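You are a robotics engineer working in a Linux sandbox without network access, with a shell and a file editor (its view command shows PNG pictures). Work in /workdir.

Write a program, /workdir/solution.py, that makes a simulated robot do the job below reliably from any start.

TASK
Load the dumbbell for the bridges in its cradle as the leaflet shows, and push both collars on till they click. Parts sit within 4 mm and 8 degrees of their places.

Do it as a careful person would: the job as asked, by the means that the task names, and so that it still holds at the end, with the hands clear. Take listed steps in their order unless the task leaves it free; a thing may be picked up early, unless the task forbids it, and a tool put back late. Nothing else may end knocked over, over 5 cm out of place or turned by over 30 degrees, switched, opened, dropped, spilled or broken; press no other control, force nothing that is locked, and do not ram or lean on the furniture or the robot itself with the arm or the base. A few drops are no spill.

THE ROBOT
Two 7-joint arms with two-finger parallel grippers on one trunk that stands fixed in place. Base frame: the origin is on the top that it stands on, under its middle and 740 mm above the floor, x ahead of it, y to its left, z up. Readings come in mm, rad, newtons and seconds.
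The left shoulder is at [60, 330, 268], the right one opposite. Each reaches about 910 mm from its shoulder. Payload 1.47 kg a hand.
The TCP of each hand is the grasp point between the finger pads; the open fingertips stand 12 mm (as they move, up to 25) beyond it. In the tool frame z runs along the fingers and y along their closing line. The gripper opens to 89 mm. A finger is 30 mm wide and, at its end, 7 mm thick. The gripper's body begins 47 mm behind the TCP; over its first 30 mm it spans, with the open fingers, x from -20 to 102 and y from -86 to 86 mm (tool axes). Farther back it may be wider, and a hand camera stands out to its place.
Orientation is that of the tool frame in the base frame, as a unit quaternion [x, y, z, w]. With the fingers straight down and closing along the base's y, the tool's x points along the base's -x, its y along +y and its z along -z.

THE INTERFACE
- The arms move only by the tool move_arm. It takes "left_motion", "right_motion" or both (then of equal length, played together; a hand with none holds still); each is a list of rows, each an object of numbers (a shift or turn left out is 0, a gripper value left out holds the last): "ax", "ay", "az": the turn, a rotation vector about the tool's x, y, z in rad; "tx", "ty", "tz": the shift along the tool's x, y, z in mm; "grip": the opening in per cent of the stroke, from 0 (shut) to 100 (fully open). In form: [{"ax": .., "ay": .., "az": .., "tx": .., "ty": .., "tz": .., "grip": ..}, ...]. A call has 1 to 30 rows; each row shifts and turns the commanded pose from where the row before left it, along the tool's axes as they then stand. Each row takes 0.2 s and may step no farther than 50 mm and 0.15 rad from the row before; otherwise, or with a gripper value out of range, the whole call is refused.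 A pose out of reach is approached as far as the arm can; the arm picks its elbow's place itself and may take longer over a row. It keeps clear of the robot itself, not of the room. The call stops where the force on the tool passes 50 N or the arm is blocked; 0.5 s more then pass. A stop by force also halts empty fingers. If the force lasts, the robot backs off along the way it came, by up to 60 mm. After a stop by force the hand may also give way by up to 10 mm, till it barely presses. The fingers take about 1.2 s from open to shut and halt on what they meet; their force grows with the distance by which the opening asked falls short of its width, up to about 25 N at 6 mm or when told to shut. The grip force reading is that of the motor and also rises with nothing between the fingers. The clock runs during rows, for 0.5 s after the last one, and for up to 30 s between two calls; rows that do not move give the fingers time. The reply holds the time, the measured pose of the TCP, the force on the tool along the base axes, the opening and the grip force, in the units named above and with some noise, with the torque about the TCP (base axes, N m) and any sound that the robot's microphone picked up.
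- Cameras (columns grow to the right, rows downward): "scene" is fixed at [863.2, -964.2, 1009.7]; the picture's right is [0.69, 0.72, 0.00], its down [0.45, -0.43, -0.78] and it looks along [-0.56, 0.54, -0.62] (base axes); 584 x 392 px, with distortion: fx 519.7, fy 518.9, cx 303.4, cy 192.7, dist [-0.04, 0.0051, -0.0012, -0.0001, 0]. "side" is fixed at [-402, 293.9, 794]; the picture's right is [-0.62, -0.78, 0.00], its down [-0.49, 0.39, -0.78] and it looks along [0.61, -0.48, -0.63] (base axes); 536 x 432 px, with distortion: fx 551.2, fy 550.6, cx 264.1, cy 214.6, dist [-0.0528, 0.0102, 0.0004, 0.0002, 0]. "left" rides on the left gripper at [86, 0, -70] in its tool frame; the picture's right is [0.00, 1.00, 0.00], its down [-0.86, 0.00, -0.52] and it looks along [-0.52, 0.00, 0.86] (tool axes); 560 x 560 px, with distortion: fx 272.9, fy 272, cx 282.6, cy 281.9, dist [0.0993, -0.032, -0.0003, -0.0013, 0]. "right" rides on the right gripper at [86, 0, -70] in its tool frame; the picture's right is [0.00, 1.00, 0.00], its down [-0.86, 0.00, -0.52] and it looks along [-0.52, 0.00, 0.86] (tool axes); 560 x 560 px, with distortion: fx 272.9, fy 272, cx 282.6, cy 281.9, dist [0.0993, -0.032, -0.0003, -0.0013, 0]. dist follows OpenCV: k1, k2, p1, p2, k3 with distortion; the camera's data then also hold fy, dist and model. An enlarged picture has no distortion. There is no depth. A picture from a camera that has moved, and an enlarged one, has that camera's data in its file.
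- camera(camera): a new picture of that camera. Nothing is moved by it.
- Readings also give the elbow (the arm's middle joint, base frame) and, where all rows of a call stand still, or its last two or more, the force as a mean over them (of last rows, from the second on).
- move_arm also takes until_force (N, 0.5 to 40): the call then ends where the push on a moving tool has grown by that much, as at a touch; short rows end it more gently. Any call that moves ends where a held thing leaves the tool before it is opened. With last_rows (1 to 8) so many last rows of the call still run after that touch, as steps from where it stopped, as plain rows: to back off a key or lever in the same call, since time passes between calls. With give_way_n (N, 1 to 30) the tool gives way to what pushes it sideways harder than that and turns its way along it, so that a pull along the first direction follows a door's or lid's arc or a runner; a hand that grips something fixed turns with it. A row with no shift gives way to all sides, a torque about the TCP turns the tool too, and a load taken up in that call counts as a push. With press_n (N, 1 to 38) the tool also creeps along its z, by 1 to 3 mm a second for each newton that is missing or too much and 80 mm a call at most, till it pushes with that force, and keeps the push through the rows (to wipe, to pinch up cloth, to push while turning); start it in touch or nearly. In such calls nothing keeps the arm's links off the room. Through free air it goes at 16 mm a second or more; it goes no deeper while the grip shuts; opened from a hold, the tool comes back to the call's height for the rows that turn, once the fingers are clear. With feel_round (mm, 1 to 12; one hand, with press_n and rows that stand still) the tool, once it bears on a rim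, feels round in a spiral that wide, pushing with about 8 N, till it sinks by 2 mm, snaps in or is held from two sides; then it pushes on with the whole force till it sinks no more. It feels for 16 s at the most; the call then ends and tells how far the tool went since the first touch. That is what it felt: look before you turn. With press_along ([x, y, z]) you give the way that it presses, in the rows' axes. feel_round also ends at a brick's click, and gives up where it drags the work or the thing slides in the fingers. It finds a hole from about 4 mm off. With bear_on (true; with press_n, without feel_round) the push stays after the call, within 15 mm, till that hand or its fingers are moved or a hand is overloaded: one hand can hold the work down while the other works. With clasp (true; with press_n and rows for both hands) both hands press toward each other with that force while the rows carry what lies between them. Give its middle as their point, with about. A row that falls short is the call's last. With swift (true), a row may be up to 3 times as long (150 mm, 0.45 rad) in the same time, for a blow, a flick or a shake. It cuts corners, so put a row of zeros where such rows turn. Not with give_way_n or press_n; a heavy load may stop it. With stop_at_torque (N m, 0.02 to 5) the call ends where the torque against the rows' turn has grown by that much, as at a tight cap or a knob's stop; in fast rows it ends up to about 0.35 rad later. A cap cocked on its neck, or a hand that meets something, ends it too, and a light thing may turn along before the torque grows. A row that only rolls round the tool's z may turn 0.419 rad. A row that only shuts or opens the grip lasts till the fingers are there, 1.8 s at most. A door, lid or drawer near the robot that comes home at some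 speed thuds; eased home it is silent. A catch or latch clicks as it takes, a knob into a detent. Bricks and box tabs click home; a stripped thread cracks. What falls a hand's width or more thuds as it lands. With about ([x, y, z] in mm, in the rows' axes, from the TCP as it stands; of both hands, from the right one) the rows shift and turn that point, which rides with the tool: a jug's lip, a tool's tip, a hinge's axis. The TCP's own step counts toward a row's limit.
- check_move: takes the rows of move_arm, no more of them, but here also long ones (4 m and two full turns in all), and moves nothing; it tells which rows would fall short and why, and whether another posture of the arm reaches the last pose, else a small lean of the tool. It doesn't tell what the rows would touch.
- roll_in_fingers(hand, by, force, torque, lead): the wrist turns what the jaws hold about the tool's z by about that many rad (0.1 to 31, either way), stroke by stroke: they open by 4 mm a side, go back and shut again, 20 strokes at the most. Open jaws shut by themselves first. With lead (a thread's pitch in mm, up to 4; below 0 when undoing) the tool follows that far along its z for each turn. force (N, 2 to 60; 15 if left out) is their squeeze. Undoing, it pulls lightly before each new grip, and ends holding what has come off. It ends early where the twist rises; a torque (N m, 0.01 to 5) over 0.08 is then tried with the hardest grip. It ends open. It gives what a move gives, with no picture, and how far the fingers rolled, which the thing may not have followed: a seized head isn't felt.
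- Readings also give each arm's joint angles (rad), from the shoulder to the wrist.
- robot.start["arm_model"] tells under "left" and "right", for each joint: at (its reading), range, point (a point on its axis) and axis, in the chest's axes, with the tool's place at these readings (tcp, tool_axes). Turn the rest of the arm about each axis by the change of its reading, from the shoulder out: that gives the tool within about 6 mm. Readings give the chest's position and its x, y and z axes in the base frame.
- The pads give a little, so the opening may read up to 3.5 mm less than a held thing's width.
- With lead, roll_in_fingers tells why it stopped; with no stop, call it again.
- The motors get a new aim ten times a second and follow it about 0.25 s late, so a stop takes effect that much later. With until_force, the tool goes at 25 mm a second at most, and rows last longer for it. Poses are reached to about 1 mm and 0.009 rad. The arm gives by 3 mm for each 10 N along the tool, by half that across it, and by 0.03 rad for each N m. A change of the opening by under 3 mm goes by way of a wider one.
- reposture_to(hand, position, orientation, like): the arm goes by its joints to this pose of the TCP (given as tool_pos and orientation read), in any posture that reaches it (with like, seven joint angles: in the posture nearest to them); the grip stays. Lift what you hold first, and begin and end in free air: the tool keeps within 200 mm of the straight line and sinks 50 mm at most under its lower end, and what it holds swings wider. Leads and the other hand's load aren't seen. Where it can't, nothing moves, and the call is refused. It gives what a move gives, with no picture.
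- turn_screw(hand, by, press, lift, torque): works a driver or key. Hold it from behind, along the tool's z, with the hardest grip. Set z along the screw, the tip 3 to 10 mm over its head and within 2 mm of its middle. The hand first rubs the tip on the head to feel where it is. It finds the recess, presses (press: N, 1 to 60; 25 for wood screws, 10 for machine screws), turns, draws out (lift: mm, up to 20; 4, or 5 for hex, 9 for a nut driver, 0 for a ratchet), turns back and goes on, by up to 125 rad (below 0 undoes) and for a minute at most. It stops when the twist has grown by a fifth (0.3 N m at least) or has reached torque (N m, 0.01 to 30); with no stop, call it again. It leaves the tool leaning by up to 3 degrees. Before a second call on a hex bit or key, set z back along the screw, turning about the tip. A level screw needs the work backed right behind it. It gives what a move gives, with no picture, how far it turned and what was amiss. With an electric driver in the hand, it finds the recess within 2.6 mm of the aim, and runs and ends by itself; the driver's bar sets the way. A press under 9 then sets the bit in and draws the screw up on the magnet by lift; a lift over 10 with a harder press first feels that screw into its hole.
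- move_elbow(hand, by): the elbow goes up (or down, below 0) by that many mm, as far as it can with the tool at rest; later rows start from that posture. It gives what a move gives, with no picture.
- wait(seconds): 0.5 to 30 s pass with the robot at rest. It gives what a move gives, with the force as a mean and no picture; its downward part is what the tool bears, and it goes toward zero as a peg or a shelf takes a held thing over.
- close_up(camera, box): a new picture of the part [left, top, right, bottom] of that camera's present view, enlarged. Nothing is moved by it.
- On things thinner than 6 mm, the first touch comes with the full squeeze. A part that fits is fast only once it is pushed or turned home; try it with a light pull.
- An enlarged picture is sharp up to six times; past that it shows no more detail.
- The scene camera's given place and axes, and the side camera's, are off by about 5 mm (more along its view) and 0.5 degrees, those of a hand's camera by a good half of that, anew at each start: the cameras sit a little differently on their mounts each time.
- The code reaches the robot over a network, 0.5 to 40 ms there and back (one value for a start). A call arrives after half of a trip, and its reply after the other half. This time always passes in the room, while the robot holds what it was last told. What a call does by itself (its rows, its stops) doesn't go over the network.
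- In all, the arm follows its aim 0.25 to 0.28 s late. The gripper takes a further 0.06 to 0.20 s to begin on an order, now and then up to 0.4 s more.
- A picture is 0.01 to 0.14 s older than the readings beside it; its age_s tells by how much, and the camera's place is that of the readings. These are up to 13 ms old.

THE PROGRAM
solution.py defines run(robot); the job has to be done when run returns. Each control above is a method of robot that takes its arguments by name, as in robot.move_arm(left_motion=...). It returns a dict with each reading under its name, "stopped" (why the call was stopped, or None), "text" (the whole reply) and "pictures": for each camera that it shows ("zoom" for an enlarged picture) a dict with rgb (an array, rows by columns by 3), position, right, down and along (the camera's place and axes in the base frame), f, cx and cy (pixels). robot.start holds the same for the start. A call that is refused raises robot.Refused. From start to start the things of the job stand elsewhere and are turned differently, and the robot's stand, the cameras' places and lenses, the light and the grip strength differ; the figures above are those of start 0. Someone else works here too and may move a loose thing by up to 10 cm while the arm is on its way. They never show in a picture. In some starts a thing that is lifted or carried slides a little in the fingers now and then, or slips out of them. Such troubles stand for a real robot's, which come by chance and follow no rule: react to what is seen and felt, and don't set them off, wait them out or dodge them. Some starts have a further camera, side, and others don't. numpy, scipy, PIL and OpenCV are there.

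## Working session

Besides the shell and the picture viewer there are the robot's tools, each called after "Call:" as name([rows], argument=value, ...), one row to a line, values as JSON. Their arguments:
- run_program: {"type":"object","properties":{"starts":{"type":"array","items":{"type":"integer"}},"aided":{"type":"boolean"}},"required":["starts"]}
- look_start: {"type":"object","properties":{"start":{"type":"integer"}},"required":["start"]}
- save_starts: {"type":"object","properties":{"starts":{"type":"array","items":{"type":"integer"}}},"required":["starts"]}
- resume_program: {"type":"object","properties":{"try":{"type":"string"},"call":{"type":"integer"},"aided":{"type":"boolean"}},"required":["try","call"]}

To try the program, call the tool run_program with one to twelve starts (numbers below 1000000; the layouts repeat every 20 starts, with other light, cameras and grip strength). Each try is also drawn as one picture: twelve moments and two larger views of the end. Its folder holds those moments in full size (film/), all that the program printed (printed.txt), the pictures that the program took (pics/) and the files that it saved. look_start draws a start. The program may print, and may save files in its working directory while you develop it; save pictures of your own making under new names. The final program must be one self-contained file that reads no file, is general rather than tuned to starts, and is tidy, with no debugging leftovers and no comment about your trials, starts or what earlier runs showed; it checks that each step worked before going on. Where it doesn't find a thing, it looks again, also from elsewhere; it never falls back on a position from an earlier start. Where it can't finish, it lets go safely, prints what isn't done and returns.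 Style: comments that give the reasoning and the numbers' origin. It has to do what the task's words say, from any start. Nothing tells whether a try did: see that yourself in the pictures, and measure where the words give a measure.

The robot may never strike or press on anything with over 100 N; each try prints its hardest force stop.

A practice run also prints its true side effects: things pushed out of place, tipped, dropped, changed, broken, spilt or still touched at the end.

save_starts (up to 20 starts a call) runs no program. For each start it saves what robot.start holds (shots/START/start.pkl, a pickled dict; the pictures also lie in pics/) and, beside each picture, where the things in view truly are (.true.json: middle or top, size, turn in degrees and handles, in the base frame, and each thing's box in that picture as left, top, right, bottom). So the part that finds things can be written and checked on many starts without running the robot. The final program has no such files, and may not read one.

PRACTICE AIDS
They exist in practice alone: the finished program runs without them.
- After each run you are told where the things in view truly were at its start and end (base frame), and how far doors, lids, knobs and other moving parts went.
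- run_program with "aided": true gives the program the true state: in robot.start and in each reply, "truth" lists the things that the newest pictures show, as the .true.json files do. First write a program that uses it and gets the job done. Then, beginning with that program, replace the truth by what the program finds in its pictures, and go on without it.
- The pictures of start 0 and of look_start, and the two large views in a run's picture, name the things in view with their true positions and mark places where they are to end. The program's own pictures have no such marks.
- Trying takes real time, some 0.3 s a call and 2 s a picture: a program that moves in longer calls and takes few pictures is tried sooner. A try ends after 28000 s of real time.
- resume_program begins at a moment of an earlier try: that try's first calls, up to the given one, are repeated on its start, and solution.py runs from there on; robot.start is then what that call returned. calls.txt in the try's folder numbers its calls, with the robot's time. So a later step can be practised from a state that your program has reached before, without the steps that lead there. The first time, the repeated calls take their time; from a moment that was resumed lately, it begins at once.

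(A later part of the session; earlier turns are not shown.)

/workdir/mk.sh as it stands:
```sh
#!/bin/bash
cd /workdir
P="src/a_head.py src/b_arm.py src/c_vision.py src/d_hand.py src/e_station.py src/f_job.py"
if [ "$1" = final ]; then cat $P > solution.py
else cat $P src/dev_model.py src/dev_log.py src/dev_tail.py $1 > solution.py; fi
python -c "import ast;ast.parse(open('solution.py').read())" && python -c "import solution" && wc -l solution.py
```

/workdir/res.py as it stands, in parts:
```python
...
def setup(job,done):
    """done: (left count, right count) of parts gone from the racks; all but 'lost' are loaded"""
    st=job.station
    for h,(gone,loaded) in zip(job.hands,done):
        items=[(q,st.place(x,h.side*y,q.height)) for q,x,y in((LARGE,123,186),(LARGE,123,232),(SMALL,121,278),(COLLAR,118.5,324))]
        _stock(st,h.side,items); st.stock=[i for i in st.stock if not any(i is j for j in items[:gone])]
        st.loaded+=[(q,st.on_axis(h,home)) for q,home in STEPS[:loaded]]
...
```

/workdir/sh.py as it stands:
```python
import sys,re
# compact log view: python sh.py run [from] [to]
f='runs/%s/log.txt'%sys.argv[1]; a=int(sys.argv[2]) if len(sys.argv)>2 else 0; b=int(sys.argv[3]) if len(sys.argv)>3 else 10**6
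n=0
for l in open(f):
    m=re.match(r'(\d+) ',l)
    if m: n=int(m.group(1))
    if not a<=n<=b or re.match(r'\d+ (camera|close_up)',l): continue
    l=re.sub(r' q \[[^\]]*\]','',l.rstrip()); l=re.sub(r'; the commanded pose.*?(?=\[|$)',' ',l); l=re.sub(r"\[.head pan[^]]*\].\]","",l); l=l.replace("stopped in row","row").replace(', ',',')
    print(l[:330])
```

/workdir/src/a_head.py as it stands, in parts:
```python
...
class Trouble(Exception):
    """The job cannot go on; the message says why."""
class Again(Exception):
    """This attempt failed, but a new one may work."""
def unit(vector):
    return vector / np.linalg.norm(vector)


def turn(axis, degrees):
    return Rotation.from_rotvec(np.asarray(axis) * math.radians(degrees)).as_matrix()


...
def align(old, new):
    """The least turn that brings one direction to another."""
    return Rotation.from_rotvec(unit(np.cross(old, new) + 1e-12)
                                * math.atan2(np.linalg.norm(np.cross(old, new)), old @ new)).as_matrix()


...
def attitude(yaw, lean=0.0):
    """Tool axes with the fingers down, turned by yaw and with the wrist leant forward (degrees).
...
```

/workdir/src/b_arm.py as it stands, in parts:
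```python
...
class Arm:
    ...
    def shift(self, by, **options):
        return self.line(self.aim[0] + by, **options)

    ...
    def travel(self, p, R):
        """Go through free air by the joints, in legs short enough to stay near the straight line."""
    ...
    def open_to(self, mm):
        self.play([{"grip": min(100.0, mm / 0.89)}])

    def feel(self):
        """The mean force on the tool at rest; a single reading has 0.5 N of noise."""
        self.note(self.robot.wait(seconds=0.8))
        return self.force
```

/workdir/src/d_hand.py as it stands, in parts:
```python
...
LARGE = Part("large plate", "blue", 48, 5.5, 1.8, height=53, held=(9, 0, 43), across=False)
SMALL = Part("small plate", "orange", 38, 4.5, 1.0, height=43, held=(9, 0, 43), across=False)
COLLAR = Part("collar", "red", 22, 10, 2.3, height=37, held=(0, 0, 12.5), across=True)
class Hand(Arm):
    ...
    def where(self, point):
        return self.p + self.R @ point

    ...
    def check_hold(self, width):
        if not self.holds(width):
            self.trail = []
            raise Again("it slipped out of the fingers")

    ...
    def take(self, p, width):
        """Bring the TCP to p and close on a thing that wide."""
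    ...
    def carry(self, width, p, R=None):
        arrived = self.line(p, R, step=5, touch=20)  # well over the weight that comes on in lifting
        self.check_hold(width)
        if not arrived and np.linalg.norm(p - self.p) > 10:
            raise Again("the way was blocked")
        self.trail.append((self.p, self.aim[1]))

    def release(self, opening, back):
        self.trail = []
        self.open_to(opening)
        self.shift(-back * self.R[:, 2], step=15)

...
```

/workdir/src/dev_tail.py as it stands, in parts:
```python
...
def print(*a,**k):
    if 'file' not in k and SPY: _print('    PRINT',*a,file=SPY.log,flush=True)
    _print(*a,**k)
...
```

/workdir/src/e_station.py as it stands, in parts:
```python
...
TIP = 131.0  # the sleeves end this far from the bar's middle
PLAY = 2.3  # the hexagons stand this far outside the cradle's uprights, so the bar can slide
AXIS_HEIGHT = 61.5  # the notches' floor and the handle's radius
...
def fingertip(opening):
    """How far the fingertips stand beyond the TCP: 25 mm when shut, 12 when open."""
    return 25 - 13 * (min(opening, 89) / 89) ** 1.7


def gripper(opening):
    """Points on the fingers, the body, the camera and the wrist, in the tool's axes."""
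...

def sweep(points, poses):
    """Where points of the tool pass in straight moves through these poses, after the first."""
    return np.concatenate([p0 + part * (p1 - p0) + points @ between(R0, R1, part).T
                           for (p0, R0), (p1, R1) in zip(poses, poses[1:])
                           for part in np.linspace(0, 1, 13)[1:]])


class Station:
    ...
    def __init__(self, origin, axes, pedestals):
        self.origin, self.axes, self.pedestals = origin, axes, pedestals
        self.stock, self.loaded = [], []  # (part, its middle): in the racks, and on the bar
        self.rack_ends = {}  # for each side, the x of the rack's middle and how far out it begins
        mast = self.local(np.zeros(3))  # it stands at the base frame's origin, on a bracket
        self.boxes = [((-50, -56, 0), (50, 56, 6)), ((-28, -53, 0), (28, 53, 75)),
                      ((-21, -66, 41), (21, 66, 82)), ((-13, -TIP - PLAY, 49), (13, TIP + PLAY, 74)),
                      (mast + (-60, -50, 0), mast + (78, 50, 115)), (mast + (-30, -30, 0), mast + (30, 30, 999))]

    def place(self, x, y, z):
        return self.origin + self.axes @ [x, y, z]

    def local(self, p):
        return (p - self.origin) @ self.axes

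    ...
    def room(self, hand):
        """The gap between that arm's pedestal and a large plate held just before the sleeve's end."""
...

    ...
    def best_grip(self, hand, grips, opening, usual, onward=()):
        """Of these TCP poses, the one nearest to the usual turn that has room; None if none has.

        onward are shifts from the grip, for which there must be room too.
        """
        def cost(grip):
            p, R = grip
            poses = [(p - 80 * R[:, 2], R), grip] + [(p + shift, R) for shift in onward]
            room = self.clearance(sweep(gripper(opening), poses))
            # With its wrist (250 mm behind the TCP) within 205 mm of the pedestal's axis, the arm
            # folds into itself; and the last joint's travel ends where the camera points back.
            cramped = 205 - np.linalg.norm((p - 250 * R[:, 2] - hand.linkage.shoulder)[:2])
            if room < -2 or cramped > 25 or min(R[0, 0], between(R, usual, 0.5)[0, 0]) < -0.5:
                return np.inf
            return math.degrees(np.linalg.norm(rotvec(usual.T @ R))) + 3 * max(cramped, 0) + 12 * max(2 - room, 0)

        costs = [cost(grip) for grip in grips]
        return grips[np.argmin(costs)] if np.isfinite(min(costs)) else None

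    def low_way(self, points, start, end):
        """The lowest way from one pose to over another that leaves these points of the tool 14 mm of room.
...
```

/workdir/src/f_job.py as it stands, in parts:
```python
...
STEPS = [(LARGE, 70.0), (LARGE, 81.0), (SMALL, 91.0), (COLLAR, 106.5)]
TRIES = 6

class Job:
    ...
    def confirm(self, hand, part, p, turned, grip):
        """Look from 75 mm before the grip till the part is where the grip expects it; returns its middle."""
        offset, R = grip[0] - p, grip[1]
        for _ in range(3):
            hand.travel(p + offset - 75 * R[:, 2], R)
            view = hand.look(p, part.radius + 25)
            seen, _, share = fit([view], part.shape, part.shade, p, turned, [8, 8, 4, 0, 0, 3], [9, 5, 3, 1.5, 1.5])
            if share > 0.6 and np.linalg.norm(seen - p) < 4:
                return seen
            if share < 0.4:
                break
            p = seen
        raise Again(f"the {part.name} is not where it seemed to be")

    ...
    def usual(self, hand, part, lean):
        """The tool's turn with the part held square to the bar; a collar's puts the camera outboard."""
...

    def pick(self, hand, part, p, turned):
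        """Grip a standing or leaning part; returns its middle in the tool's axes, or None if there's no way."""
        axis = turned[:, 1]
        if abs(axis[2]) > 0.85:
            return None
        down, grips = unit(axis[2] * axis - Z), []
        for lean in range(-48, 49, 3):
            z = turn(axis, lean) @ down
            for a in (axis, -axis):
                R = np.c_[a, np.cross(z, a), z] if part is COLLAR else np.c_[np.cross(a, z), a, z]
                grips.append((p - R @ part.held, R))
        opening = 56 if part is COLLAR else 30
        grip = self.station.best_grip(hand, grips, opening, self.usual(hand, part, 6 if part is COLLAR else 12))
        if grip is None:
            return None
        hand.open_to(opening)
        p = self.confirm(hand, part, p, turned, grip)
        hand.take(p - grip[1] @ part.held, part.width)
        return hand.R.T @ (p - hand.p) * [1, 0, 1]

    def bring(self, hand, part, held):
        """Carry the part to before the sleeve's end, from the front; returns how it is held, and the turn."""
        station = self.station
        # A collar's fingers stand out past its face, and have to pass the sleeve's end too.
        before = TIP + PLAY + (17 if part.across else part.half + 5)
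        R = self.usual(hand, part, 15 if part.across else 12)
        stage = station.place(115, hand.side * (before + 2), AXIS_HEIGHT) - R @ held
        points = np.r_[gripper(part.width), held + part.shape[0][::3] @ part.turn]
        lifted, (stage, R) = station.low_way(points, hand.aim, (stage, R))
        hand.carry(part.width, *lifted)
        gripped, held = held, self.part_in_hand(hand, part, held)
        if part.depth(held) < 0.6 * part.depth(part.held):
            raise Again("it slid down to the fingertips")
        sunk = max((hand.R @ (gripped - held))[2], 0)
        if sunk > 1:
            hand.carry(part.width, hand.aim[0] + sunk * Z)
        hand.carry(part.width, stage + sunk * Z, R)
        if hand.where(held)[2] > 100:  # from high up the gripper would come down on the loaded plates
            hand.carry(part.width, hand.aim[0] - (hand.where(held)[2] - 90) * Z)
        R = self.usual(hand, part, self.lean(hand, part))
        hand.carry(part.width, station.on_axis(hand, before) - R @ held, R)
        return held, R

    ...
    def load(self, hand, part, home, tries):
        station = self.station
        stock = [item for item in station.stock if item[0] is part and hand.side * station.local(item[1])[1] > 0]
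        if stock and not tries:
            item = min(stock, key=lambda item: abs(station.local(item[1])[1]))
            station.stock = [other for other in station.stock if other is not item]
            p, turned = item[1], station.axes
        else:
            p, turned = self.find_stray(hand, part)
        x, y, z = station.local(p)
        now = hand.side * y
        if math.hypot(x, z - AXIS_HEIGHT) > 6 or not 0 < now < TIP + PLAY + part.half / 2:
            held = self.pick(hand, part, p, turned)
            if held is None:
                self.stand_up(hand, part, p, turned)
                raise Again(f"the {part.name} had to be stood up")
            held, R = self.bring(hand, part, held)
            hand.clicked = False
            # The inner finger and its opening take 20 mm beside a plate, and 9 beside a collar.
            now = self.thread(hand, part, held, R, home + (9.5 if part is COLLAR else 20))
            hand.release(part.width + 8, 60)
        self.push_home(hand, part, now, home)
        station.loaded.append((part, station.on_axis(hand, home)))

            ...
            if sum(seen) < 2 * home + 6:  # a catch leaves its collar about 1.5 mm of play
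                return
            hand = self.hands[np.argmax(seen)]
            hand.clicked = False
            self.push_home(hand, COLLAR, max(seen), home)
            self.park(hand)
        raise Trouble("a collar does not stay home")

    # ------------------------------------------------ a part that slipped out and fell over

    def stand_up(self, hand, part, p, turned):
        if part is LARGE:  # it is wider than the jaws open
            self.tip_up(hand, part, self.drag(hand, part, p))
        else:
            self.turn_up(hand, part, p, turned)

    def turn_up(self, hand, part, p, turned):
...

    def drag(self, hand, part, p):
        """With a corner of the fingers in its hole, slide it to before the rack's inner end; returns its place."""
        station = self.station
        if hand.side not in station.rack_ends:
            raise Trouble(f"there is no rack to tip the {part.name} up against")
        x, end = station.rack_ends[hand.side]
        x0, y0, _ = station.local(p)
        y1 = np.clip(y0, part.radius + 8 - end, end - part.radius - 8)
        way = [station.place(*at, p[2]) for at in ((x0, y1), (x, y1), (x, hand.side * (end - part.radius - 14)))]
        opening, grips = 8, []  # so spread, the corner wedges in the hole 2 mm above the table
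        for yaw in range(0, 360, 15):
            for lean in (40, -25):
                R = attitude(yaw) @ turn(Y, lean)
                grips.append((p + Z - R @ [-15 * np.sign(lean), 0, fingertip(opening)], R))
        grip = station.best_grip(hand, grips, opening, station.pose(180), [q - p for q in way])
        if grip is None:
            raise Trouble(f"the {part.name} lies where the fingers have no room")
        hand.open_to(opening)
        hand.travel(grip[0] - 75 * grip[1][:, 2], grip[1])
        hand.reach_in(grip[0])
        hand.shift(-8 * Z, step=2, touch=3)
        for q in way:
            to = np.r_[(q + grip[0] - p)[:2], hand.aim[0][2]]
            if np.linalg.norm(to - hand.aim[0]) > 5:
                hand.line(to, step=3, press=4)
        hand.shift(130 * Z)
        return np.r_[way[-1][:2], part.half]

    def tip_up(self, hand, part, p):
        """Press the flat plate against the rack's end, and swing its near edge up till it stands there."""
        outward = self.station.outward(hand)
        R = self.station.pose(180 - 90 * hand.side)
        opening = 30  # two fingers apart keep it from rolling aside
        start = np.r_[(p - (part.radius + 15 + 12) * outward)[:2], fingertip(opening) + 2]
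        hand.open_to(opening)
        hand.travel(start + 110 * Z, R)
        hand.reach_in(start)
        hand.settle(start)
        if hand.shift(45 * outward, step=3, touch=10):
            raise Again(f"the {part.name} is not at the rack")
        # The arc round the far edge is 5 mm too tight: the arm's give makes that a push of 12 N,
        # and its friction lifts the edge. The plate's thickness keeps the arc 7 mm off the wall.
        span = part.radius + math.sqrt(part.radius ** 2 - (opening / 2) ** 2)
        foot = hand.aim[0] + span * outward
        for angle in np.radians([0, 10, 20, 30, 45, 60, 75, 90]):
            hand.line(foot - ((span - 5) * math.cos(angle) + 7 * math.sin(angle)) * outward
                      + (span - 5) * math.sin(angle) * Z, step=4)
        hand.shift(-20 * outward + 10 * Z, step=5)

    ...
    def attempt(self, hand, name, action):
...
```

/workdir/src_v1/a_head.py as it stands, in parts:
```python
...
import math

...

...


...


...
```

```bash
cd /workdir; cp -r src tmp/src_035; python - <<'E'
import re
def sub(f,a,b):
    s=open(f).read(); assert s.count(a)==1,(f,a,s.count(a)); open(f,'w').write(s.replace(a,b))
e='src/e_station.py'; j='src/f_job.py'
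sub(e,'''        mast = self.local(np.zeros(3))  # it stands at the base frame's origin, on a bracket
        self.boxes = [((-50, -56, 0), (50, 56, 6)), ((-28, -53, 0), (28, 53, 75)),
                      ((-21, -66, 41), (21, 66, 82)), ((-13, -TIP - PLAY, 49), (13, TIP + PLAY, 74)),
                      (mast + (-60, -50, 0), mast + (78, 50, 115)), (mast + (-30, -30, 0), mast + (30, 30, 999))]
''','''        mast = self.local(np.zeros(3))  # the robot's own, at the base frame's origin
        self.boxes = [((-50, -56, 0), (50, 56, 6)), ((-28, -53, 0), (28, 53, 75)),  # the cradle
                      ((-21, -66, 41), (21, 66, 82)), ((-13, -TIP - PLAY, 49), (13, TIP + PLAY, 74)),  # the bar
                      (mast + (-48, -48, 0), mast + (48, 48, 65)),  # the mast's foot, bracket and pole
                      (mast + (-110, -26, 65), mast + (79, 26, 116)), (mast + (-30, -30, 0), mast + (30, 30, 999))]
''')
sub(j,"TRIES = 6","TRIES = 8")
sub(j,"[8, 8, 4, 0, 0, 3], [9, 5, 3, 1.5, 1.5])","[8, 8, 2, 0, 0, 3], [9, 5, 3, 1.5, 1.5])")
sub(j,'''        axis = turned[:, 1]
        if abs(axis[2]) > 0.85:
            return None
        down, grips = unit(axis[2] * axis - Z), []
        for lean in range(-48, 49, 3):
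            z = turn(axis, lean) @ down
            for a in (axis, -axis):
                R = np.c_[a, np.cross(z, a), z] if part is COLLAR else np.c_[np.cross(a, z), a, z]
                grips.append((p - R @ part.held, R))
        opening''','''        grips = [(p - R @ part.turn.T @ part.held, R @ part.turn.T) for R in straddles(turned[:, 1])]
        opening''')
sub(e,'''def sweep(points, poses):''','''def straddles(axis):
    """Tool axes with the fingers on the faces of a standing ring, leant in its plane; none if it lies."""
    if abs(axis[2]) > 0.85:  # it leans by more than 58 degrees
        return []
    down = unit(axis[2] * axis - Z)
    return [np.c_[np.cross(y, z), y, z] for lean in range(-48, 49, 3)
            for y in (axis, -axis) for z in [turn(axis, lean) @ down]]


def sweep(points, poses):''')
sub(e,'''        return grips[np.argmin(costs)] if np.isfinite(min(costs)) else None''',
'''        return grips[np.argmin(costs)] if np.isfinite(costs).any() else None''')
sub(j,'''        # A collar's fingers stand out past its face, and have to pass the sleeve's end too.
        before = TIP + PLAY + (17 if part.across else part.half + 5)
        R = self.usual(hand, part, 15 if part.across else 12)
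        stage = station.place(115, hand.side * (before + 2), AXIS_HEIGHT) - R @ held
''','''        # A collar's fingers stand out past its face, and the rear one has to pass the sleeve's end:
        # so a collar comes in on a slant. A plate has to keep off the rack's end instead.
        before = TIP + PLAY + (17 if part.across else part.half + 5)
        R = self.usual(hand, part, 15 if part.across else 12)
        front = station.place(115, hand.side * (before + (16 if part.across else 2)), AXIS_HEIGHT)
        stage = front - R @ held
''')
sub(j,'''        if hand.where(held)[2] > 100:  # from high up the gripper would come down on the loaded plates
            hand.carry(part.width, hand.aim[0] - (hand.where(held)[2] - 90) * Z)
''','''        hand.carry(part.width, front - R @ held)
''')
sub(j,'''                self.stand_up(hand, part, p, turned)
                raise Again(f"the {part.name} had to be stood up")''','''                self.rescue(hand, part, p, turned)
                raise Again(f"the {part.name} first had to be moved to where it can be gripped")''')
a=open(j).read()
i0=a.index("    # ------------------------------------------------ a part that slipped out and fell over")
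i1=a.index("    def drag(self")
new='''    # ----------------------------------- a part that slipped out, and fell over or rolled away

    def rescue(self, hand, part, p, turned):
        if straddles(turned[:, 1]):
            self.pull_out(hand, part, p, turned)
        elif part is LARGE:  # it is wider than the jaws open
            self.tip_up(hand, part, self.drag(hand, part, p))
        elif not self.turn_up(hand, part, p, turned):
            self.drag(hand, part, p)

    def grip_stray(self, hand, part, p, turned, grip, width):
        """Returns the part's middle in the tool's axes."""
        hand.open_to(width + 10)
        seen = self.confirm(hand, part, p, turned, grip)
        hand.take(grip[0] + seen - p, width)
        return hand.R.T @ (seen - hand.p) * [1, 0, 1]

    @staticmethod
    def set_down(hand, width, p):
        """Stand what it holds on the table, which that is to meet with the TCP at about p."""
        hand.carry(width, p + 16 * Z)
        hand.shift(-28 * Z, step=3, touch=3)
        hand.check_hold(width)
        hand.open_to(width + 6)
        hand.feel()  # between the fingers it comes to rest
        hand.release(width + 10, 40)
        hand.shift(60 * Z)

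    def pull_out(self, hand, part, p, turned):
        """Pinch 12 mm of the rim of a part that stands in a tight spot, and stand it in the open."""
        station, width, inside = self.station, 2 * part.half, part.radius - 12
        grips = [(p - R @ [inside * math.sin(angle), 0, inside * math.cos(angle) + fingertip(width)], R)
                 for R in straddles(turned[:, 1]) for angle in np.radians([-30, -15, 0, 15, 30])]
        R = station.pose(180, 12)
        grip = station.best_grip(hand, grips, width + 10, R)
        if grip is None:
            raise Trouble(f"the {part.name} stands where the fingers have no room")
        held = self.grip_stray(hand, part, p, turned, grip, width)
        end = station.place(110, hand.side * 130, part.radius) - R @ held
        for pose in station.low_way(np.r_[gripper(width), held + part.shape[0][::3]], hand.aim, (end, R)):
            hand.carry(width, *pose)
        self.set_down(hand, width, end)

    def turn_up(self, hand, part, p, turned):
        """Take it across its rim, turn it by a right angle and stand it on the table, if there's room.

        The camera must not come within 60 degrees of pointing down, so the hand begins with the
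        wrist leant 25 degrees toward the camera, and ends leant 65 degrees away from it.
        """
        station, width = self.station, 2 * part.radius
        level = align(Z, turned[:, 1] * np.sign(turned[2, 1]))
        corner = np.array([15, 0, fingertip(width)])  # the fingers' lowest; it goes 1.5 mm over the support
        grips = []
        for yaw in range(0, 360, 15):
            flat = level @ attitude(yaw)
            R = flat @ turn(Y, -25)
            grips.append((p + flat @ [3, 0, part.half - 1.5] - R @ corner, R))
        flat = station.pose(180 + 90 * hand.side)
        grip = station.best_grip(hand, grips, width + 10, flat @ turn(Y, -25))
        if grip is None:
            return False
        held = self.grip_stray(hand, part, p, turned, grip, width)
        hand.carry(width, hand.aim[0] + (130 - p[2]) * Z)
        other = self.right if hand is self.left else self.left  # the wrist will lean into its side
        other.travel(station.place(175, other.side * 350, 300), station.pose(180, 10))
        spot, R = station.place(120, hand.side * 110, part.radius), flat @ turn(Y, 65)
        hand.travel(spot + 70 * Z - R @ held, R)
        self.set_down(hand, width, spot - R @ held)
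        hand.travel(spot + 200 * Z, station.pose(180, 10))
        return True

'''
open(j,'w').write(a[:i0]+new+a[i1:])
sub(j,'''grips.append((p + Z - R @ [-15 * np.sign(lean), 0, fingertip(opening)], R))''',
'''grips.append((p + (part.half - 4.5) * Z - R @ [-15 * np.sign(lean), 0, fingertip(opening)], R))''')
sub(j,"# so spread, the corner wedges in the hole 2 mm above the table","# so spread, the corner wedges 7 mm deep in the hole")
sub(j,'''raise Trouble(f"there is no rack to tip the {part.name} up against")''','''raise Trouble(f"the {hand.name} rack was not seen")''')
sub(j,'''        hand.shift(-20 * outward + 10 * Z, step=5)''','''        hand.shift(25 * Z, step=5)  # the fingers end on its top: drawn back, they would pull it over''')
E
python - <<'E'
exec(open('/workdir/src/a_head.py').read()+open('/workdir/src/c_vision.py').read()+open('/workdir/src/d_hand.py').read().split('class Hand')[0]+open('/workdir/src/e_station.py').read())
np.set_printoptions(precision=2,suppress=True)
R=straddles(Y)[32]; print(R, R@COLLAR.turn.T, (R@COLLAR.turn.T)@COLLAR.turn, np.linalg.det(R))
E
```

```text
[[-1.  0.  0.]
 [ 0.  1.  0.]
 [ 0.  0. -1.]] [[-0. -1.  0.]
 [-1.  0.  0.]
 [ 0.  0. -1.]] [[-1.  0.  0.]
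 [ 0.  1.  0.]
 [ 0.  0. -1.]] 1.0
```

```bash
cd /workdir; cat > tmp/b1.py <<'E'
def body(job,spy):
    setup(job,[(1,1),(2,1)]); h=job.right
    job.missing.append('x'); job.attempt(h,'x',lambda t: job.load(h,LARGE,81.0,1))
E
python res.py 035_start300 tmp/b1.py; sed -n 198,203p runs/035_start300/calls.txt | cut -c1-150
```

```text
1272 solution.py
[124.21466565800965, -100.00541063054594, 0.0]
198 300.7 s move_arm
199 301.8 s move_arm
200 303.5 s move_arm
201 304.9 s reposture_to
202 306.3 s wait
203 306.3 s close_up
```

Call:
resume_program(try="035_start300", call=201, aided=true)

```text
start 300: the program ran to its end; ended at 434 s after 79 calls; force stops 0; side effects: none; picture: runs/037_start300/film.png
truly, at the start (base frame, mm): dumbbell bar middle [228.0, -86.0, 20.0], turned 168.0 degrees; large weight plate middle [248.0, 86.0, 53.0], turned 180.0 degrees; large weight plate middle [248.0, 132.0, 53.0], turned -180.0 degrees; small weight plate middle [247.0, 178.0, 43.0], turned 180.0 degrees; large weight plate middle [248.0, -286.0, 53.0], turned 180.0 degrees; large weight plate middle [248.0, -332.0, 53.0], turned 180.0 degrees; small weight plate middle [243.0, -378.0, 43.0], turned 0.0 degrees; lock collar middle [243.0, 224.0, 37.0], turned 180.0 degrees; lock collar middle [243.0, -424.0, 37.0], turned 0.0 degrees; leaflet middle [419.0, -132.0, 133.0], turned -89.0 degrees; leaflet middle [671.0, -100.0, 133.0], turned 90.0 degrees
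truly, at the end (base frame, mm): dumbbell bar middle [124.0, -98.0, 62.0], turned -180.0 degrees; large weight plate middle [124.0, -28.0, 60.0], turned 180.0 degrees; large weight plate middle [248.0, 132.0, 53.0], turned -180.0 degrees; small weight plate middle [247.0, 178.0, 43.0], turned 180.0 degrees; large weight plate middle [124.0, -169.0, 61.0], turned -179.0 degrees; large weight plate middle [124.0, -180.0, 60.0], turned 1.0 degrees; small weight plate middle [243.0, -378.0, 43.0], turned 0.0 degrees; lock collar middle [243.0, 224.0, 37.0], turned 180.0 degrees; lock collar middle [243.0, -424.0, 37.0], turned 0.0 degrees; leaflet middle [419.0, -132.0, 133.0], turned -89.0 degrees
x: the large plate first had to be moved to where it can be gripped
calls 76 maxW 347
```

```bash
cd /workdir; python sh.py 037_start300 10 36 | cut -c1-190; cat > tmp/b1.py <<'E'
def body(job,spy):
    setup(job,[(3,2),(2,2)]); h=job.left
    job.missing.append('x'); job.attempt(h,'x',lambda t: job.load(h,SMALL,91.0,1))
E
python res.py 035_start317 tmp/b1.py
```

```text
10 319s repo r [233.9,-190.3,200.0] F [0.5,0.3,-0.5] M [0.0,0.0,-0.03] w 9.9 W346
11 321s wait r [233.9,-190.3,199.9] F [0.3,-0.1,-0.1] M [0.01,0.01,0.02] w 9.9 W346
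    FIT locate v3 [  83.19 -244.99   47.62] moved [-1.06 -1.22  0.62] axis [-0.01  1.    0.  ] share 0.76 [('large',[84.0,-244.0,48.0],0.0,90)]
13 330s move r [233.9,-190.3,199.9] F [-0.2,0.1,-0.1] M [0.01,0.01,-0.02] w 20.7 W346
14 333s repo r [171.4,-244.2,149.1] F [0.1,-0.6,0.7] M [-0.02,0.01,0.0] w 20.7 W346
15 334s wait r [171.7,-244.0,149.0] F [-0.9,0.8,0.3] M [-0.02,0.01,-0.03] w 20.7 W346
    FIT confirm v4 [  83.45 -244.76   47.72] moved [0.26 0.23 0.1 ] axis [-0.  1.  0.] share 0.98 [('large',[84.0,-244.0,48.0],0.0,90)]
17 335s move r [148.0,-246.5,124.5] F [0.0,0.1,-0.2] M [0.01,0.02,-0.01] w 20.7 W346
18 336s move r [147.5,-245.1,124.6] F [0.2,-0.1,0.1] M [0.02,0.03,0.02] w 20.7 W346
19 338s move r [119.0,-243.6,98.0] F [-0.1,-0.2,-0.1] M [0.0,0.02,0.01] w 20.7 W347
20 339s move r [119.1,-243.7,98.0] F [0.6,0.2,-0.3] M [-0.01,0.03,0.04] w 11.3 W347
      changed [('large',173,-243,135,1,90)]
21 346s move r [207.9,-242.7,184.9] F [-0.7,-0.2,-5.1] M [-0.04,-0.15,-0.01] w 10.9 W347
      changed [('large',236,-231,124,1,89)]
22 348s move r [238.1,-230.2,185.6] F [0.1,0.1,-5.0] M [0.0,-0.01,0.01] w 10.9 W347
      changed [('large',236,-231,65,0,89)]
23 351s move r [237.2,-230.4,125.9] F [0.0,-0.2,-5.2] M [-0.03,-0.05,0.01] w 10.9 W347
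      changed [('large',237,-231,48,0,89)]
24 353s move r [238.2,-230.5,109.0] F [-0.7,-0.5,-2.9] M [-0.04,0.04,0.0] w 10.9 W347 row 8 (right hand): UNTIL 
      changed [('large',221,-232,48,0,90)]
25 354s move r [238.4,-230.5,109.1] F [0.4,-0.1,0.0] M [0.0,0.0,0.01] w 16.7 W347
      changed [('large',214,-232,48,0,90)]
26 355s wait r [238.2,-230.5,109.0] F [0.6,0.5,1.3] M [-0.02,0.03,0.01] w 16.7 W347
27 356s move r [238.2,-230.5,109.0] F [0.5,-0.6,-0.9] M [-0.01,0.01,0.01] w 20.6 W347
28 357s move r [246.8,-229.6,148.9] F [-0.5,-0.2,-0.4] M [0.01,-0.02,0.01] w 20.6 W347
29 358s move r [247.7,-232.2,207.9] F [0.9,-0.6,0.0] M [0.0,0.01,0.0] w 20.6 W347
    PRINT x: the large plate first had to be moved to where it can be gripped
30 359s move r [247.8,-232.0,208.3] F [0.6,-0.5,-0.2] M [0.0,0.01,0.02] w 30.9 W347
31 360s move r [247.8,-232.0,208.3] F [-0.8,-0.8,-0.5] M [-0.01,-0.01,-0.01] w 30.9 W347
32 362s repo r [299.9,-349.8,259.7] F [0.0,0.6,-0.6] M [0.01,-0.02,-0.03] w 30.9 W347
33 363s wait r [299.9,-349.8,259.7] F [0.3,0.4,0.0] M [0.01,0.01,0.0] w 30.9 W347
35 366s repo r [234.4,-252.2,200.1] F [0.6,0.4,0.4] M [-0.03,0.02,0.02] w 30.9 W347
36 367s wait r [234.5,-252.2,200.2] F [0.7,-0.2,0.0] M [-0.02,0.0,-0.01] w 30.9 W347
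1272 solution.py
[125.00340273572999, -99.63140900171356, 0.0]
```

Call:
resume_program(try="035_start317", call=343, aided=true)

```text
start 317: the program ran to its end; ended at 664 s after 80 calls; force stops 0; side effects: none; picture: runs/038_start317/film.png
truly, at the start (base frame, mm): dumbbell bar middle [221.0, -67.0, 20.0], turned -161.0 degrees; large weight plate middle [248.0, 86.0, 53.0], turned 180.0 degrees; large weight plate middle [248.0, 132.0, 53.0], turned -180.0 degrees; small weight plate middle [247.0, 178.0, 43.0], turned 180.0 degrees; large weight plate middle [248.0, -286.0, 53.0], turned 180.0 degrees; large weight plate middle [248.0, -332.0, 53.0], turned 180.0 degrees; small weight plate middle [243.0, -378.0, 43.0], turned 0.0 degrees; lock collar middle [243.0, 224.0, 37.0], turned 180.0 degrees; lock collar middle [243.0, -424.0, 37.0], turned 0.0 degrees; leaflet middle [418.0, -86.0, 133.0], turned -91.0 degrees; leaflet middle [671.0, -100.0, 133.0], turned 90.0 degrees
truly, at the end (base frame, mm): dumbbell bar middle [124.0, -102.0, 62.0], turned -180.0 degrees; large weight plate middle [124.0, -31.0, 60.0], turned 180.0 degrees; large weight plate middle [124.0, -20.0, 60.0], turned 180.0 degrees; small weight plate middle [124.0, -10.0, 60.0], turned 0.0 degrees; large weight plate middle [124.0, -173.0, 60.0], turned -180.0 degrees; large weight plate middle [124.0, -184.0, 61.0], turned -180.0 degrees; small weight plate middle [243.0, -378.0, 43.0], turned 0.0 degrees; lock collar middle [243.0, 224.0, 37.0], turned -180.0 degrees; lock collar middle [243.0, -424.0, 37.0], turned 0.0 degrees; leaflet middle [418.0, -86.0, 133.0], turned -91.0 degrees
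x: the small plate first had to be moved to where it can be gripped
calls 77 maxW 378
```

```bash
cd /workdir; ./mk.sh src/dev_drop.py
```

```text
1271 solution.py
```

Call:
run_program(starts=[400,401,402,404,405,408,409,411,414,417], aided=true)

```text
start 400: the program ran to its end; ended at 1161 s after 775 calls; force stops 0; side effects: none; picture: runs/039_start400/film.png
truly, at the start (base frame, mm): dumbbell bar middle [228.0, -86.0, 20.0], turned 168.0 degrees; large weight plate middle [248.0, 86.0, 53.0], turned 180.0 degrees; large weight plate middle [248.0, 132.0, 53.0], turned 180.0 degrees; small weight plate middle [247.0, 178.0, 43.0], turned 180.0 degrees; large weight plate middle [247.0, -286.0, 53.0], turned 180.0 degrees; large weight plate middle [247.0, -332.0, 53.0], turned 180.0 degrees; small weight plate middle [243.0, -378.0, 43.0], turned 0.0 degrees; lock collar middle [243.0, 224.0, 37.0], turned 180.0 degrees; lock collar middle [243.0, -424.0, 37.0], turned 0.0 degrees; leaflet middle [419.0, -132.0, 133.0], turned -89.0 degrees; leaflet middle [671.0, -100.0, 133.0], turned 90.0 degrees
truly, at the end (base frame, mm): dumbbell bar middle [124.0, -98.0, 62.0], turned -180.0 degrees; large weight plate middle [124.0, -28.0, 60.0], turned 180.0 degrees; large weight plate middle [124.0, -17.0, 61.0], turned 180.0 degrees; small weight plate middle [124.0, -7.0, 61.0], turned -180.0 degrees; large weight plate middle [125.0, -169.0, 60.0], turned 0.0 degrees; large weight plate middle [124.0, -180.0, 61.0], turned -180.0 degrees; small weight plate middle [124.0, -190.0, 61.0], turned 0.0 degrees; lock collar middle [124.0, 9.0, 62.0], turned 0.0 degrees; lock collar middle [124.0, -206.0, 62.0], turned 0.0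 degrees; leaflet middle [420.0, -133.0, 133.0], turned -89.0 degrees
the left large plate at 70 mm: it slipped out of the fingers
the left large plate at 81 mm: the way was blocked
the left large plate at 81 mm: the large plate is not at the rack
the left large plate at 81 mm: the large plate first had to be moved to where it can be gripped
the left large plate at 81 mm: it slid down to the fingertips
the left small plate at 91 mm: it slipped out of the fingers
the right small plate at 91 mm: it slipped out of the fingers
the right collar at 106 mm: it slipped out of the fingers
the right collar at 106 mm: the fingers met something on their way in
the right collar at 106 mm: the fingers met something on their way in
the right collar at 106 mm: the way was blocked
the right collar at 106 mm: the collar first had to be moved to where it can be gripped
The dumbbell is loaded, and both collars clicked.
calls 775 maxW 437

start 401: the program ran to its end; ended at 793 s after 525 calls; force stops 0; side effects: none; picture: runs/039_start401/film.png
truly, at the start (base frame, mm): dumbbell bar middle [240.0, -74.0, 20.0], turned 178.0 degrees; large weight plate middle [248.0, 136.0, 53.0], turned 180.0 degrees; large weight plate middle [248.0, 182.0, 53.0], turned 180.0 degrees; small weight plate middle [247.0, 228.0, 43.0], turned 180.0 degrees; large weight plate middle [247.0, -236.0, 53.0], turned 180.0 degrees; large weight plate middle [247.0, -282.0, 53.0], turned 180.0 degrees; small weight plate middle [243.0, -328.0, 43.0], turned 0.0 degrees; lock collar middle [243.0, 274.0, 37.0], turned 180.0 degrees; lock collar middle [243.0, -374.0, 37.0], turned 0.0 degrees; leaflet middle [415.0, -61.0, 133.0], turned -91.0 degrees
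truly, at the end (base frame, mm): dumbbell bar middle [124.0, -49.0, 62.0], turned 180.0 degrees; large weight plate middle [124.0, 22.0, 60.0], turned 180.0 degrees; large weight plate middle [124.0, 33.0, 60.0], turned 180.0 degrees; small weight plate middle [124.0, 43.0, 60.0], turned 0.0 degrees; large weight plate middle [124.0, -119.0, 60.0], turned 180.0 degrees; large weight plate middle [124.0, -130.0, 60.0], turned 180.0 degrees; small weight plate middle [124.0, -140.0, 61.0], turned 180.0 degrees; lock collar middle [124.0, 59.0, 62.0], turned 180.0 degrees; lock collar middle [124.0, -157.0, 62.0], turned 180.0 degrees; leaflet middle [417.0, -61.0, 133.0], turned -91.0 degrees
the bar: it slipped out of the fingers
the bar: the fingers met something on their way in
the right large plate at 70 mm: it slipped out of the fingers
the left small plate at 91 mm: it slipped out of the fingers
the right small plate at 91 mm: it slid down to the fingertips
the left collar at 106 mm: it slipped out of the fingers
The dumbbell is loaded, and both collars clicked.
calls 525 maxW 375

start 402: the program ran to its end; ended at 761 s after 486 calls; force stops 0; side effects: none; picture: runs/039_start402/film.png
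truly, at the start (base frame, mm): dumbbell bar middle [241.0, -37.0, 20.0], turned -168.0 degrees; large weight plate middle [248.0, 136.0, 53.0], turned 180.0 degrees; large weight plate middle [248.0, 182.0, 53.0], turned 180.0 degrees; small weight plate middle [247.0, 228.0, 43.0], turned 180.0 degrees; large weight plate middle [247.0, -236.0, 53.0], turned 180.0 degrees; large weight plate middle [247.0, -282.0, 53.0], turned 180.0 degrees; small weight plate middle [243.0, -328.0, 43.0], turned 0.0 degrees; lock collar middle [243.0, 274.0, 37.0], turned 180.0 degrees; lock collar middle [243.0, -374.0, 37.0], turned 0.0 degrees; leaflet middle [416.0, -50.0, 133.0], turned -90.0 degrees; leaflet middle [671.0, -50.0, 133.0], turned 90.0 degrees
truly, at the end (base frame, mm): dumbbell bar middle [124.0, -49.0, 62.0], turned 180.0 degrees; large weight plate middle [124.0, 21.0, 61.0], turned 180.0 degrees; large weight plate middle [124.0, 32.0, 61.0], turned 0.0 degrees; small weight plate middle [124.0, 42.0, 60.0], turned 180.0 degrees; large weight plate middle [124.0, -120.0, 60.0], turned -180.0 degrees; large weight plate middle [124.0, -131.0, 60.0], turned -180.0 degrees; small weight plate middle [124.0, -141.0, 61.0], turned -180.0 degrees; lock collar middle [124.0, 59.0, 62.0], turned 0.0 degrees; lock collar middle [124.0, -157.0, 62.0], turned 180.0 degrees; leaflet middle [416.0, -50.0, 133.0], turned -90.0 degrees
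the left large plate at 70 mm: it slipped out of the fingers
the right collar at 106 mm: it slipped out of the fingers
the right collar at 106 mm: it slipped out of the fingers
the right collar at 106 mm: the collar first had to be moved to where it can be gripped
The dumbbell is loaded, and both collars clicked.
calls 486 maxW 385

start 404: the program ran to its end; ended at 805 s after 547 calls; force stops 0; side effects: none; picture: runs/039_start404/film.png
truly, at the start (base frame, mm): dumbbell bar middle [272.0, 7.0, 20.0], turned -175.0 degrees; large weight plate middle [248.0, 186.0, 53.0], turned 180.0 degrees; large weight plate middle [248.0, 232.0, 53.0], turned 180.0 degrees; small weight plate middle [247.0, 278.0, 43.0], turned 180.0 degrees; large weight plate middle [248.0, -186.0, 53.0], turned 180.0 degrees; large weight plate middle [247.0, -232.0, 53.0], turned 180.0 degrees; small weight plate middle [243.0, -278.0, 43.0], turned 0.0 degrees; lock collar middle [243.0, 324.0, 37.0], turned 180.0 degrees; lock collar middle [243.0, -324.0, 37.0], turned 0.0 degrees; leaflet middle [416.0, 0.0, 133.0], turned -90.0 degrees
truly, at the end (base frame, mm): dumbbell bar middle [125.0, 1.0, 62.0], turned 0.0 degrees; large weight plate middle [124.0, 71.0, 60.0], turned -180.0 degrees; large weight plate middle [124.0, 82.0, 60.0], turned -180.0 degrees; small weight plate middle [124.0, 92.0, 60.0], turned -180.0 degrees; large weight plate middle [125.0, -70.0, 61.0], turned -180.0 degrees; large weight plate middle [125.0, -81.0, 60.0], turned -180.0 degrees; small weight plate middle [125.0, -91.0, 60.0], turned -180.0 degrees; lock collar middle [125.0, 108.0, 62.0], turned 0.0 degrees; lock collar middle [125.0, -107.0, 62.0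], turned -180.0 degrees; leaflet middle [416.0, 0.0, 133.0], turned -90.0 degrees
the bar: the bar does not go down into the cradle
the right large plate at 70 mm: it slid down to the fingertips
the right small plate at 91 mm: it slid down to the fingertips
the left collar at 106 mm: it slipped out of the fingers
The dumbbell is loaded, and both collars clicked.
calls 547 maxW 399

start 405: the program ran to its end; ended at 436 s after 303 calls; force stops 0; side effects: none; picture: runs/039_start405/film.png
truly, at the start (base frame, mm): dumbbell bar middle [221.0, -78.0, 20.0], turned -173.0 degrees; large weight plate middle [248.0, 136.0, 53.0], turned 180.0 degrees; large weight plate middle [248.0, 182.0, 53.0], turned 180.0 degrees; small weight plate middle [247.0, 228.0, 43.0], turned 180.0 degrees; large weight plate middle [247.0, -236.0, 53.0], turned 180.0 degrees; large weight plate middle [247.0, -282.0, 53.0], turned 180.0 degrees; small weight plate middle [243.0, -328.0, 43.0], turned 0.0 degrees; lock collar middle [243.0, 274.0, 37.0], turned 180.0 degrees; lock collar middle [243.0, -374.0, 37.0], turned 0.0 degrees; leaflet middle [416.0, -50.0, 133.0], turned -90.0 degrees; leaflet middle [671.0, -50.0, 133.0], turned 90.0 degrees
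truly, at the end (base frame, mm): dumbbell bar middle [125.0, -60.0, 70.0], turned 166.0 degrees; large weight plate middle [248.0, 136.0, 53.0], turned 180.0 degrees; large weight plate middle [248.0, 182.0, 53.0], turned 180.0 degrees; small weight plate middle [247.0, 228.0, 43.0], turned 180.0 degrees; large weight plate middle [247.0, -236.0, 53.0], turned 180.0 degrees; large weight plate middle [247.0, -282.0, 53.0], turned 180.0 degrees; small weight plate middle [243.0, -328.0, 43.0], turned 0.0 degrees; lock collar middle [243.0, 274.0, 37.0], turned 180.0 degrees; lock collar middle [243.0, -374.0, 37.0], turned 0.0 degrees; leaflet middle [416.0, -50.0, 133.0], turned -90.0 degrees
the bar: the bar does not go down into the cradle
the bar: the handle is not gripped in its middle
the bar: the handle is not gripped in its middle
the bar: the handle is not gripped in its middle
the bar: the handle is not gripped in its middle
the bar: the handle is not gripped in its middle
the bar: the handle is not gripped in its middle
the bar: the handle is not gripped in its middle
Stopped: 8 attempts at the bar failed. Not in place: the bar, the left large plate at 70 mm, the right large plate at 70 mm, the left large plate at 81 mm, the right large plate at 81 mm, the left small plate at 91 mm, the right small plate at 91 mm, the left collar at 106 mm, the right collar at 106 mm.
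calls 303 maxW 371

start 408: the program ran to its end; ended at 939 s after 617 calls; force stops 0; side effects: none; picture: runs/039_start408/film.png
truly, at the start (base frame, mm): dumbbell bar middle [268.0, -14.0, 20.0], turned -176.0 degrees; large weight plate middle [248.0, 186.0, 53.0], turned 180.0 degrees; large weight plate middle [248.0, 232.0, 53.0], turned -180.0 degrees; small weight plate middle [247.0, 278.0, 43.0], turned 180.0 degrees; large weight plate middle [248.0, -186.0, 53.0], turned 180.0 degrees; large weight plate middle [248.0, -232.0, 53.0], turned 180.0 degrees; small weight plate middle [243.0, -278.0, 43.0], turned 0.0 degrees; lock collar middle [243.0, 324.0, 37.0], turned 180.0 degrees; lock collar middle [243.0, -324.0, 37.0], turned 0.0 degrees; leaflet middle [416.0, 18.0, 133.0], turned -91.0 degrees; leaflet middle [671.0, 0.0, 133.0], turned 90.0 degrees
truly, at the end (base frame, mm): dumbbell bar middle [124.0, 1.0, 62.0], turned 180.0 degrees; large weight plate middle [125.0, 71.0, 60.0], turned 180.0 degrees; large weight plate middle [125.0, 82.0, 60.0], turned 0.0 degrees; small weight plate middle [124.0, 92.0, 61.0], turned 180.0 degrees; large weight plate middle [124.0, -70.0, 60.0], turned 180.0 degrees; large weight plate middle [124.0, -81.0, 61.0], turned 0.0 degrees; small weight plate middle [124.0, -91.0, 60.0], turned 180.0 degrees; lock collar middle [124.0, 108.0, 62.0], turned 0.0 degrees; lock collar middle [124.0, -107.0, 62.0], turned 180.0 degrees; leaflet middle [416.0, 18.0, 133.0], turned -91.0 degrees
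the bar: it slipped out of the fingers
the right large plate at 81 mm: it slipped out of the fingers
the left large plate at 81 mm: it slipped out of the fingers
the left large plate at 81 mm: it slid down to the fingertips
the left small plate at 91 mm: it slipped out of the fingers
the right collar at 106 mm: it slipped out of the fingers
the left collar at 106 mm: it slipped out of the fingers
the left collar at 106 mm: the collar first had to be moved to where it can be gripped
The dumbbell is loaded, and both collars clicked.
calls 617 maxW 414

start 409: the program ran to its end; ended at 762 s after 512 calls; force stops 0; side effects: none; picture: runs/039_start409/film.png
truly, at the start (base frame, mm): dumbbell bar middle [236.0, -44.0, 20.0], turned 176.0 degrees; large weight plate middle [248.0, 136.0, 53.0], turned 180.0 degrees; large weight plate middle [248.0, 182.0, 53.0], turned -180.0 degrees; small weight plate middle [247.0, 228.0, 43.0], turned 180.0 degrees; large weight plate middle [248.0, -236.0, 53.0], turned 180.0 degrees; large weight plate middle [248.0, -282.0, 53.0], turned 180.0 degrees; small weight plate middle [243.0, -328.0, 43.0], turned 0.0 degrees; lock collar middle [243.0, 274.0, 37.0], turned 180.0 degrees; lock collar middle [243.0, -374.0, 37.0], turned 0.0 degrees; leaflet middle [413.0, -34.0, 133.0], turned -91.0 degrees; leaflet middle [671.0, -50.0, 133.0], turned 90.0 degrees
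truly, at the end (base frame, mm): dumbbell bar middle [124.0, -48.0, 62.0], turned 0.0 degrees; large weight plate middle [124.0, 22.0, 60.0], turned 180.0 degrees; large weight plate middle [124.0, 33.0, 60.0], turned 180.0 degrees; small weight plate middle [124.0, 43.0, 60.0], turned 180.0 degrees; large weight plate middle [124.0, -119.0, 61.0], turned -180.0 degrees; large weight plate middle [124.0, -130.0, 60.0], turned -180.0 degrees; small weight plate middle [124.0, -140.0, 61.0], turned 0.0 degrees; lock collar middle [124.0, 59.0, 62.0], turned 0.0 degrees; lock collar middle [124.0, -156.0, 62.0], turned 180.0 degrees; leaflet middle [413.0, -34.0, 133.0], turned -91.0 degrees
the bar: it slipped out of the fingers
the left large plate at 70 mm: it slid down to the fingertips
the right small plate at 91 mm: it slipped out of the fingers
the left collar at 106 mm: it slipped out of the fingers
The dumbbell is loaded, and both collars clicked.
calls 512 maxW 371

start 411: the program ran to its end; ended at 533 s after 366 calls; force stops 0; side effects: none; picture: runs/039_start411/film.png
truly, at the start (base frame, mm): dumbbell bar middle [234.0, 34.0, 20.0], turned -164.0 degrees; large weight plate middle [248.0, 186.0, 53.0], turned 180.0 degrees; large weight plate middle [248.0, 232.0, 53.0], turned 180.0 degrees; small weight plate middle [247.0, 278.0, 43.0], turned 180.0 degrees; large weight plate middle [248.0, -186.0, 53.0], turned 180.0 degrees; large weight plate middle [247.0, -232.0, 53.0], turned 180.0 degrees; small weight plate middle [243.0, -278.0, 43.0], turned 0.0 degrees; lock collar middle [243.0, 324.0, 37.0], turned 180.0 degrees; lock collar middle [243.0, -324.0, 37.0], turned 0.0 degrees; leaflet middle [416.0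, 0.0, 133.0], turned -90.0 degrees; leaflet middle [671.0, 0.0, 133.0], turned 90.0 degrees
truly, at the end (base frame, mm): dumbbell bar middle [124.0, -2.0, 62.0], turned 0.0 degrees; large weight plate middle [124.0, 68.0, 61.0], turned -180.0 degrees; large weight plate middle [124.0, 79.0, 60.0], turned -180.0 degrees; small weight plate middle [125.0, 195.0, 5.0], turned 93.0 degrees; large weight plate middle [125.0, -73.0, 60.0], turned -180.0 degrees; large weight plate middle [124.0, -84.0, 60.0], turned -180.0 degrees; small weight plate middle [243.0, -278.0, 43.0], turned 0.0 degrees; lock collar middle [243.0, 324.0, 37.0], turned 180.0 degrees; lock collar middle [243.0, -324.0, 37.0], turned 0.0 degrees; leaflet middle [416.0, 0.0, 133.0], turned -90.0 degrees
the bar: the bar does not go down into the cradle
the left large plate at 70 mm: it slipped out of the fingers
the left small plate at 91 mm: it slipped out of the fingers
Stopped: the small plate lies where the fingers have no room. Not in place: the left small plate at 91 mm, the right small plate at 91 mm, the left collar at 106 mm, the right collar at 106 mm.
calls 366 maxW 403

start 414: the program ran to its end; ended at 225 s after 154 calls; force stops 0; side effects: none; picture: runs/039_start414/film.png
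truly, at the start (base frame, mm): dumbbell bar middle [248.0, -19.0, 20.0], turned -170.0 degrees; large weight plate middle [248.0, 186.0, 53.0], turned 180.0 degrees; large weight plate middle [248.0, 232.0, 53.0], turned -180.0 degrees; small weight plate middle [247.0, 278.0, 43.0], turned 180.0 degrees; large weight plate middle [248.0, -186.0, 53.0], turned 180.0 degrees; large weight plate middle [248.0, -232.0, 53.0], turned 180.0 degrees; small weight plate middle [243.0, -278.0, 43.0], turned 0.0 degrees; lock collar middle [243.0, 324.0, 37.0], turned 180.0 degrees; lock collar middle [243.0, -324.0, 37.0], turned 0.0 degrees; leaflet middle [412.0, -23.0, 133.0], turned -91.0 degrees; leaflet middle [671.0, 0.0, 133.0], turned 90.0 degrees
truly, at the end (base frame, mm): dumbbell bar middle [184.0, 4.0, 22.0], turned -173.0 degrees; large weight plate middle [248.0, 186.0, 53.0], turned 180.0 degrees; large weight plate middle [248.0, 232.0, 53.0], turned -180.0 degrees; small weight plate middle [247.0, 278.0, 43.0], turned 180.0 degrees; large weight plate middle [248.0, -186.0, 53.0], turned 180.0 degrees; large weight plate middle [248.0, -232.0, 53.0], turned 180.0 degrees; small weight plate middle [243.0, -278.0, 43.0], turned 0.0 degrees; lock collar middle [243.0, 324.0, 37.0], turned 180.0 degrees; lock collar middle [243.0, -324.0, 37.0], turned 0.0 degrees; leaflet middle [412.0, -23.0, 133.0], turned -91.0 degrees
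the bar: it slipped out of the fingers
the bar: it slipped out of the fingers
the bar: the bar is no longer where it was
the bar: the bar is no longer where it was
the bar: the bar is no longer where it was
the bar: the bar is no longer where it was
the bar: the bar is no longer where it was
the bar: the bar is no longer where it was
Stopped: 8 attempts at the bar failed. Not in place: the bar, the left large plate at 70 mm, the right large plate at 70 mm, the left large plate at 81 mm, the right large plate at 81 mm, the left small plate at 91 mm, the right small plate at 91 mm, the left collar at 106 mm, the right collar at 106 mm.
calls 154 maxW 415

start 417: the program ran to its end; ended at 613 s after 393 calls; force stops 0; side effects: none; picture: runs/039_start417/film.png
truly, at the start (base frame, mm): dumbbell bar middle [221.0, -67.0, 20.0], turned -161.0 degrees; large weight plate middle [248.0, 86.0, 53.0], turned 180.0 degrees; large weight plate middle [248.0, 132.0, 53.0], turned 180.0 degrees; small weight plate middle [247.0, 178.0, 43.0], turned 180.0 degrees; large weight plate middle [247.0, -286.0, 53.0], turned 180.0 degrees; large weight plate middle [247.0, -332.0, 53.0], turned 180.0 degrees; small weight plate middle [243.0, -378.0, 43.0], turned 0.0 degrees; lock collar middle [243.0, 224.0, 37.0], turned 180.0 degrees; lock collar middle [243.0, -424.0, 37.0], turned 0.0 degrees; leaflet middle [418.0, -87.0, 133.0], turned -91.0 degrees; leaflet middle [671.0, -100.0, 133.0], turned 90.0 degrees
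truly, at the end (base frame, mm): dumbbell bar middle [124.0, -99.0, 62.0], turned -180.0 degrees; large weight plate middle [124.0, -29.0, 60.0], turned -180.0 degrees; large weight plate middle [124.0, -18.0, 61.0], turned -180.0 degrees; small weight plate middle [124.0, -8.0, 60.0], turned -180.0 degrees; large weight plate middle [124.0, -170.0, 61.0], turned -180.0 degrees; large weight plate middle [125.0, -181.0, 60.0], turned -179.0 degrees; small weight plate middle [125.0, -191.0, 60.0], turned -179.0 degrees; lock collar middle [243.0, 224.0, 37.0], turned 180.0 degrees; lock collar middle [17.0, -199.0, 10.0], turned 66.0 degrees; leaflet middle [418.0, -87.0, 133.0], turned -91.0 degrees
the right large plate at 81 mm: it slipped out of the fingers
the left small plate at 91 mm: it slipped out of the fingers
the right collar at 106 mm: it slipped out of the fingers
the right collar at 106 mm: it slipped out of the fingers
Stopped: the collar lies where the fingers have no room. Not in place: the left collar at 106 mm, the right collar at 106 mm.
calls 393 maxW 377
```

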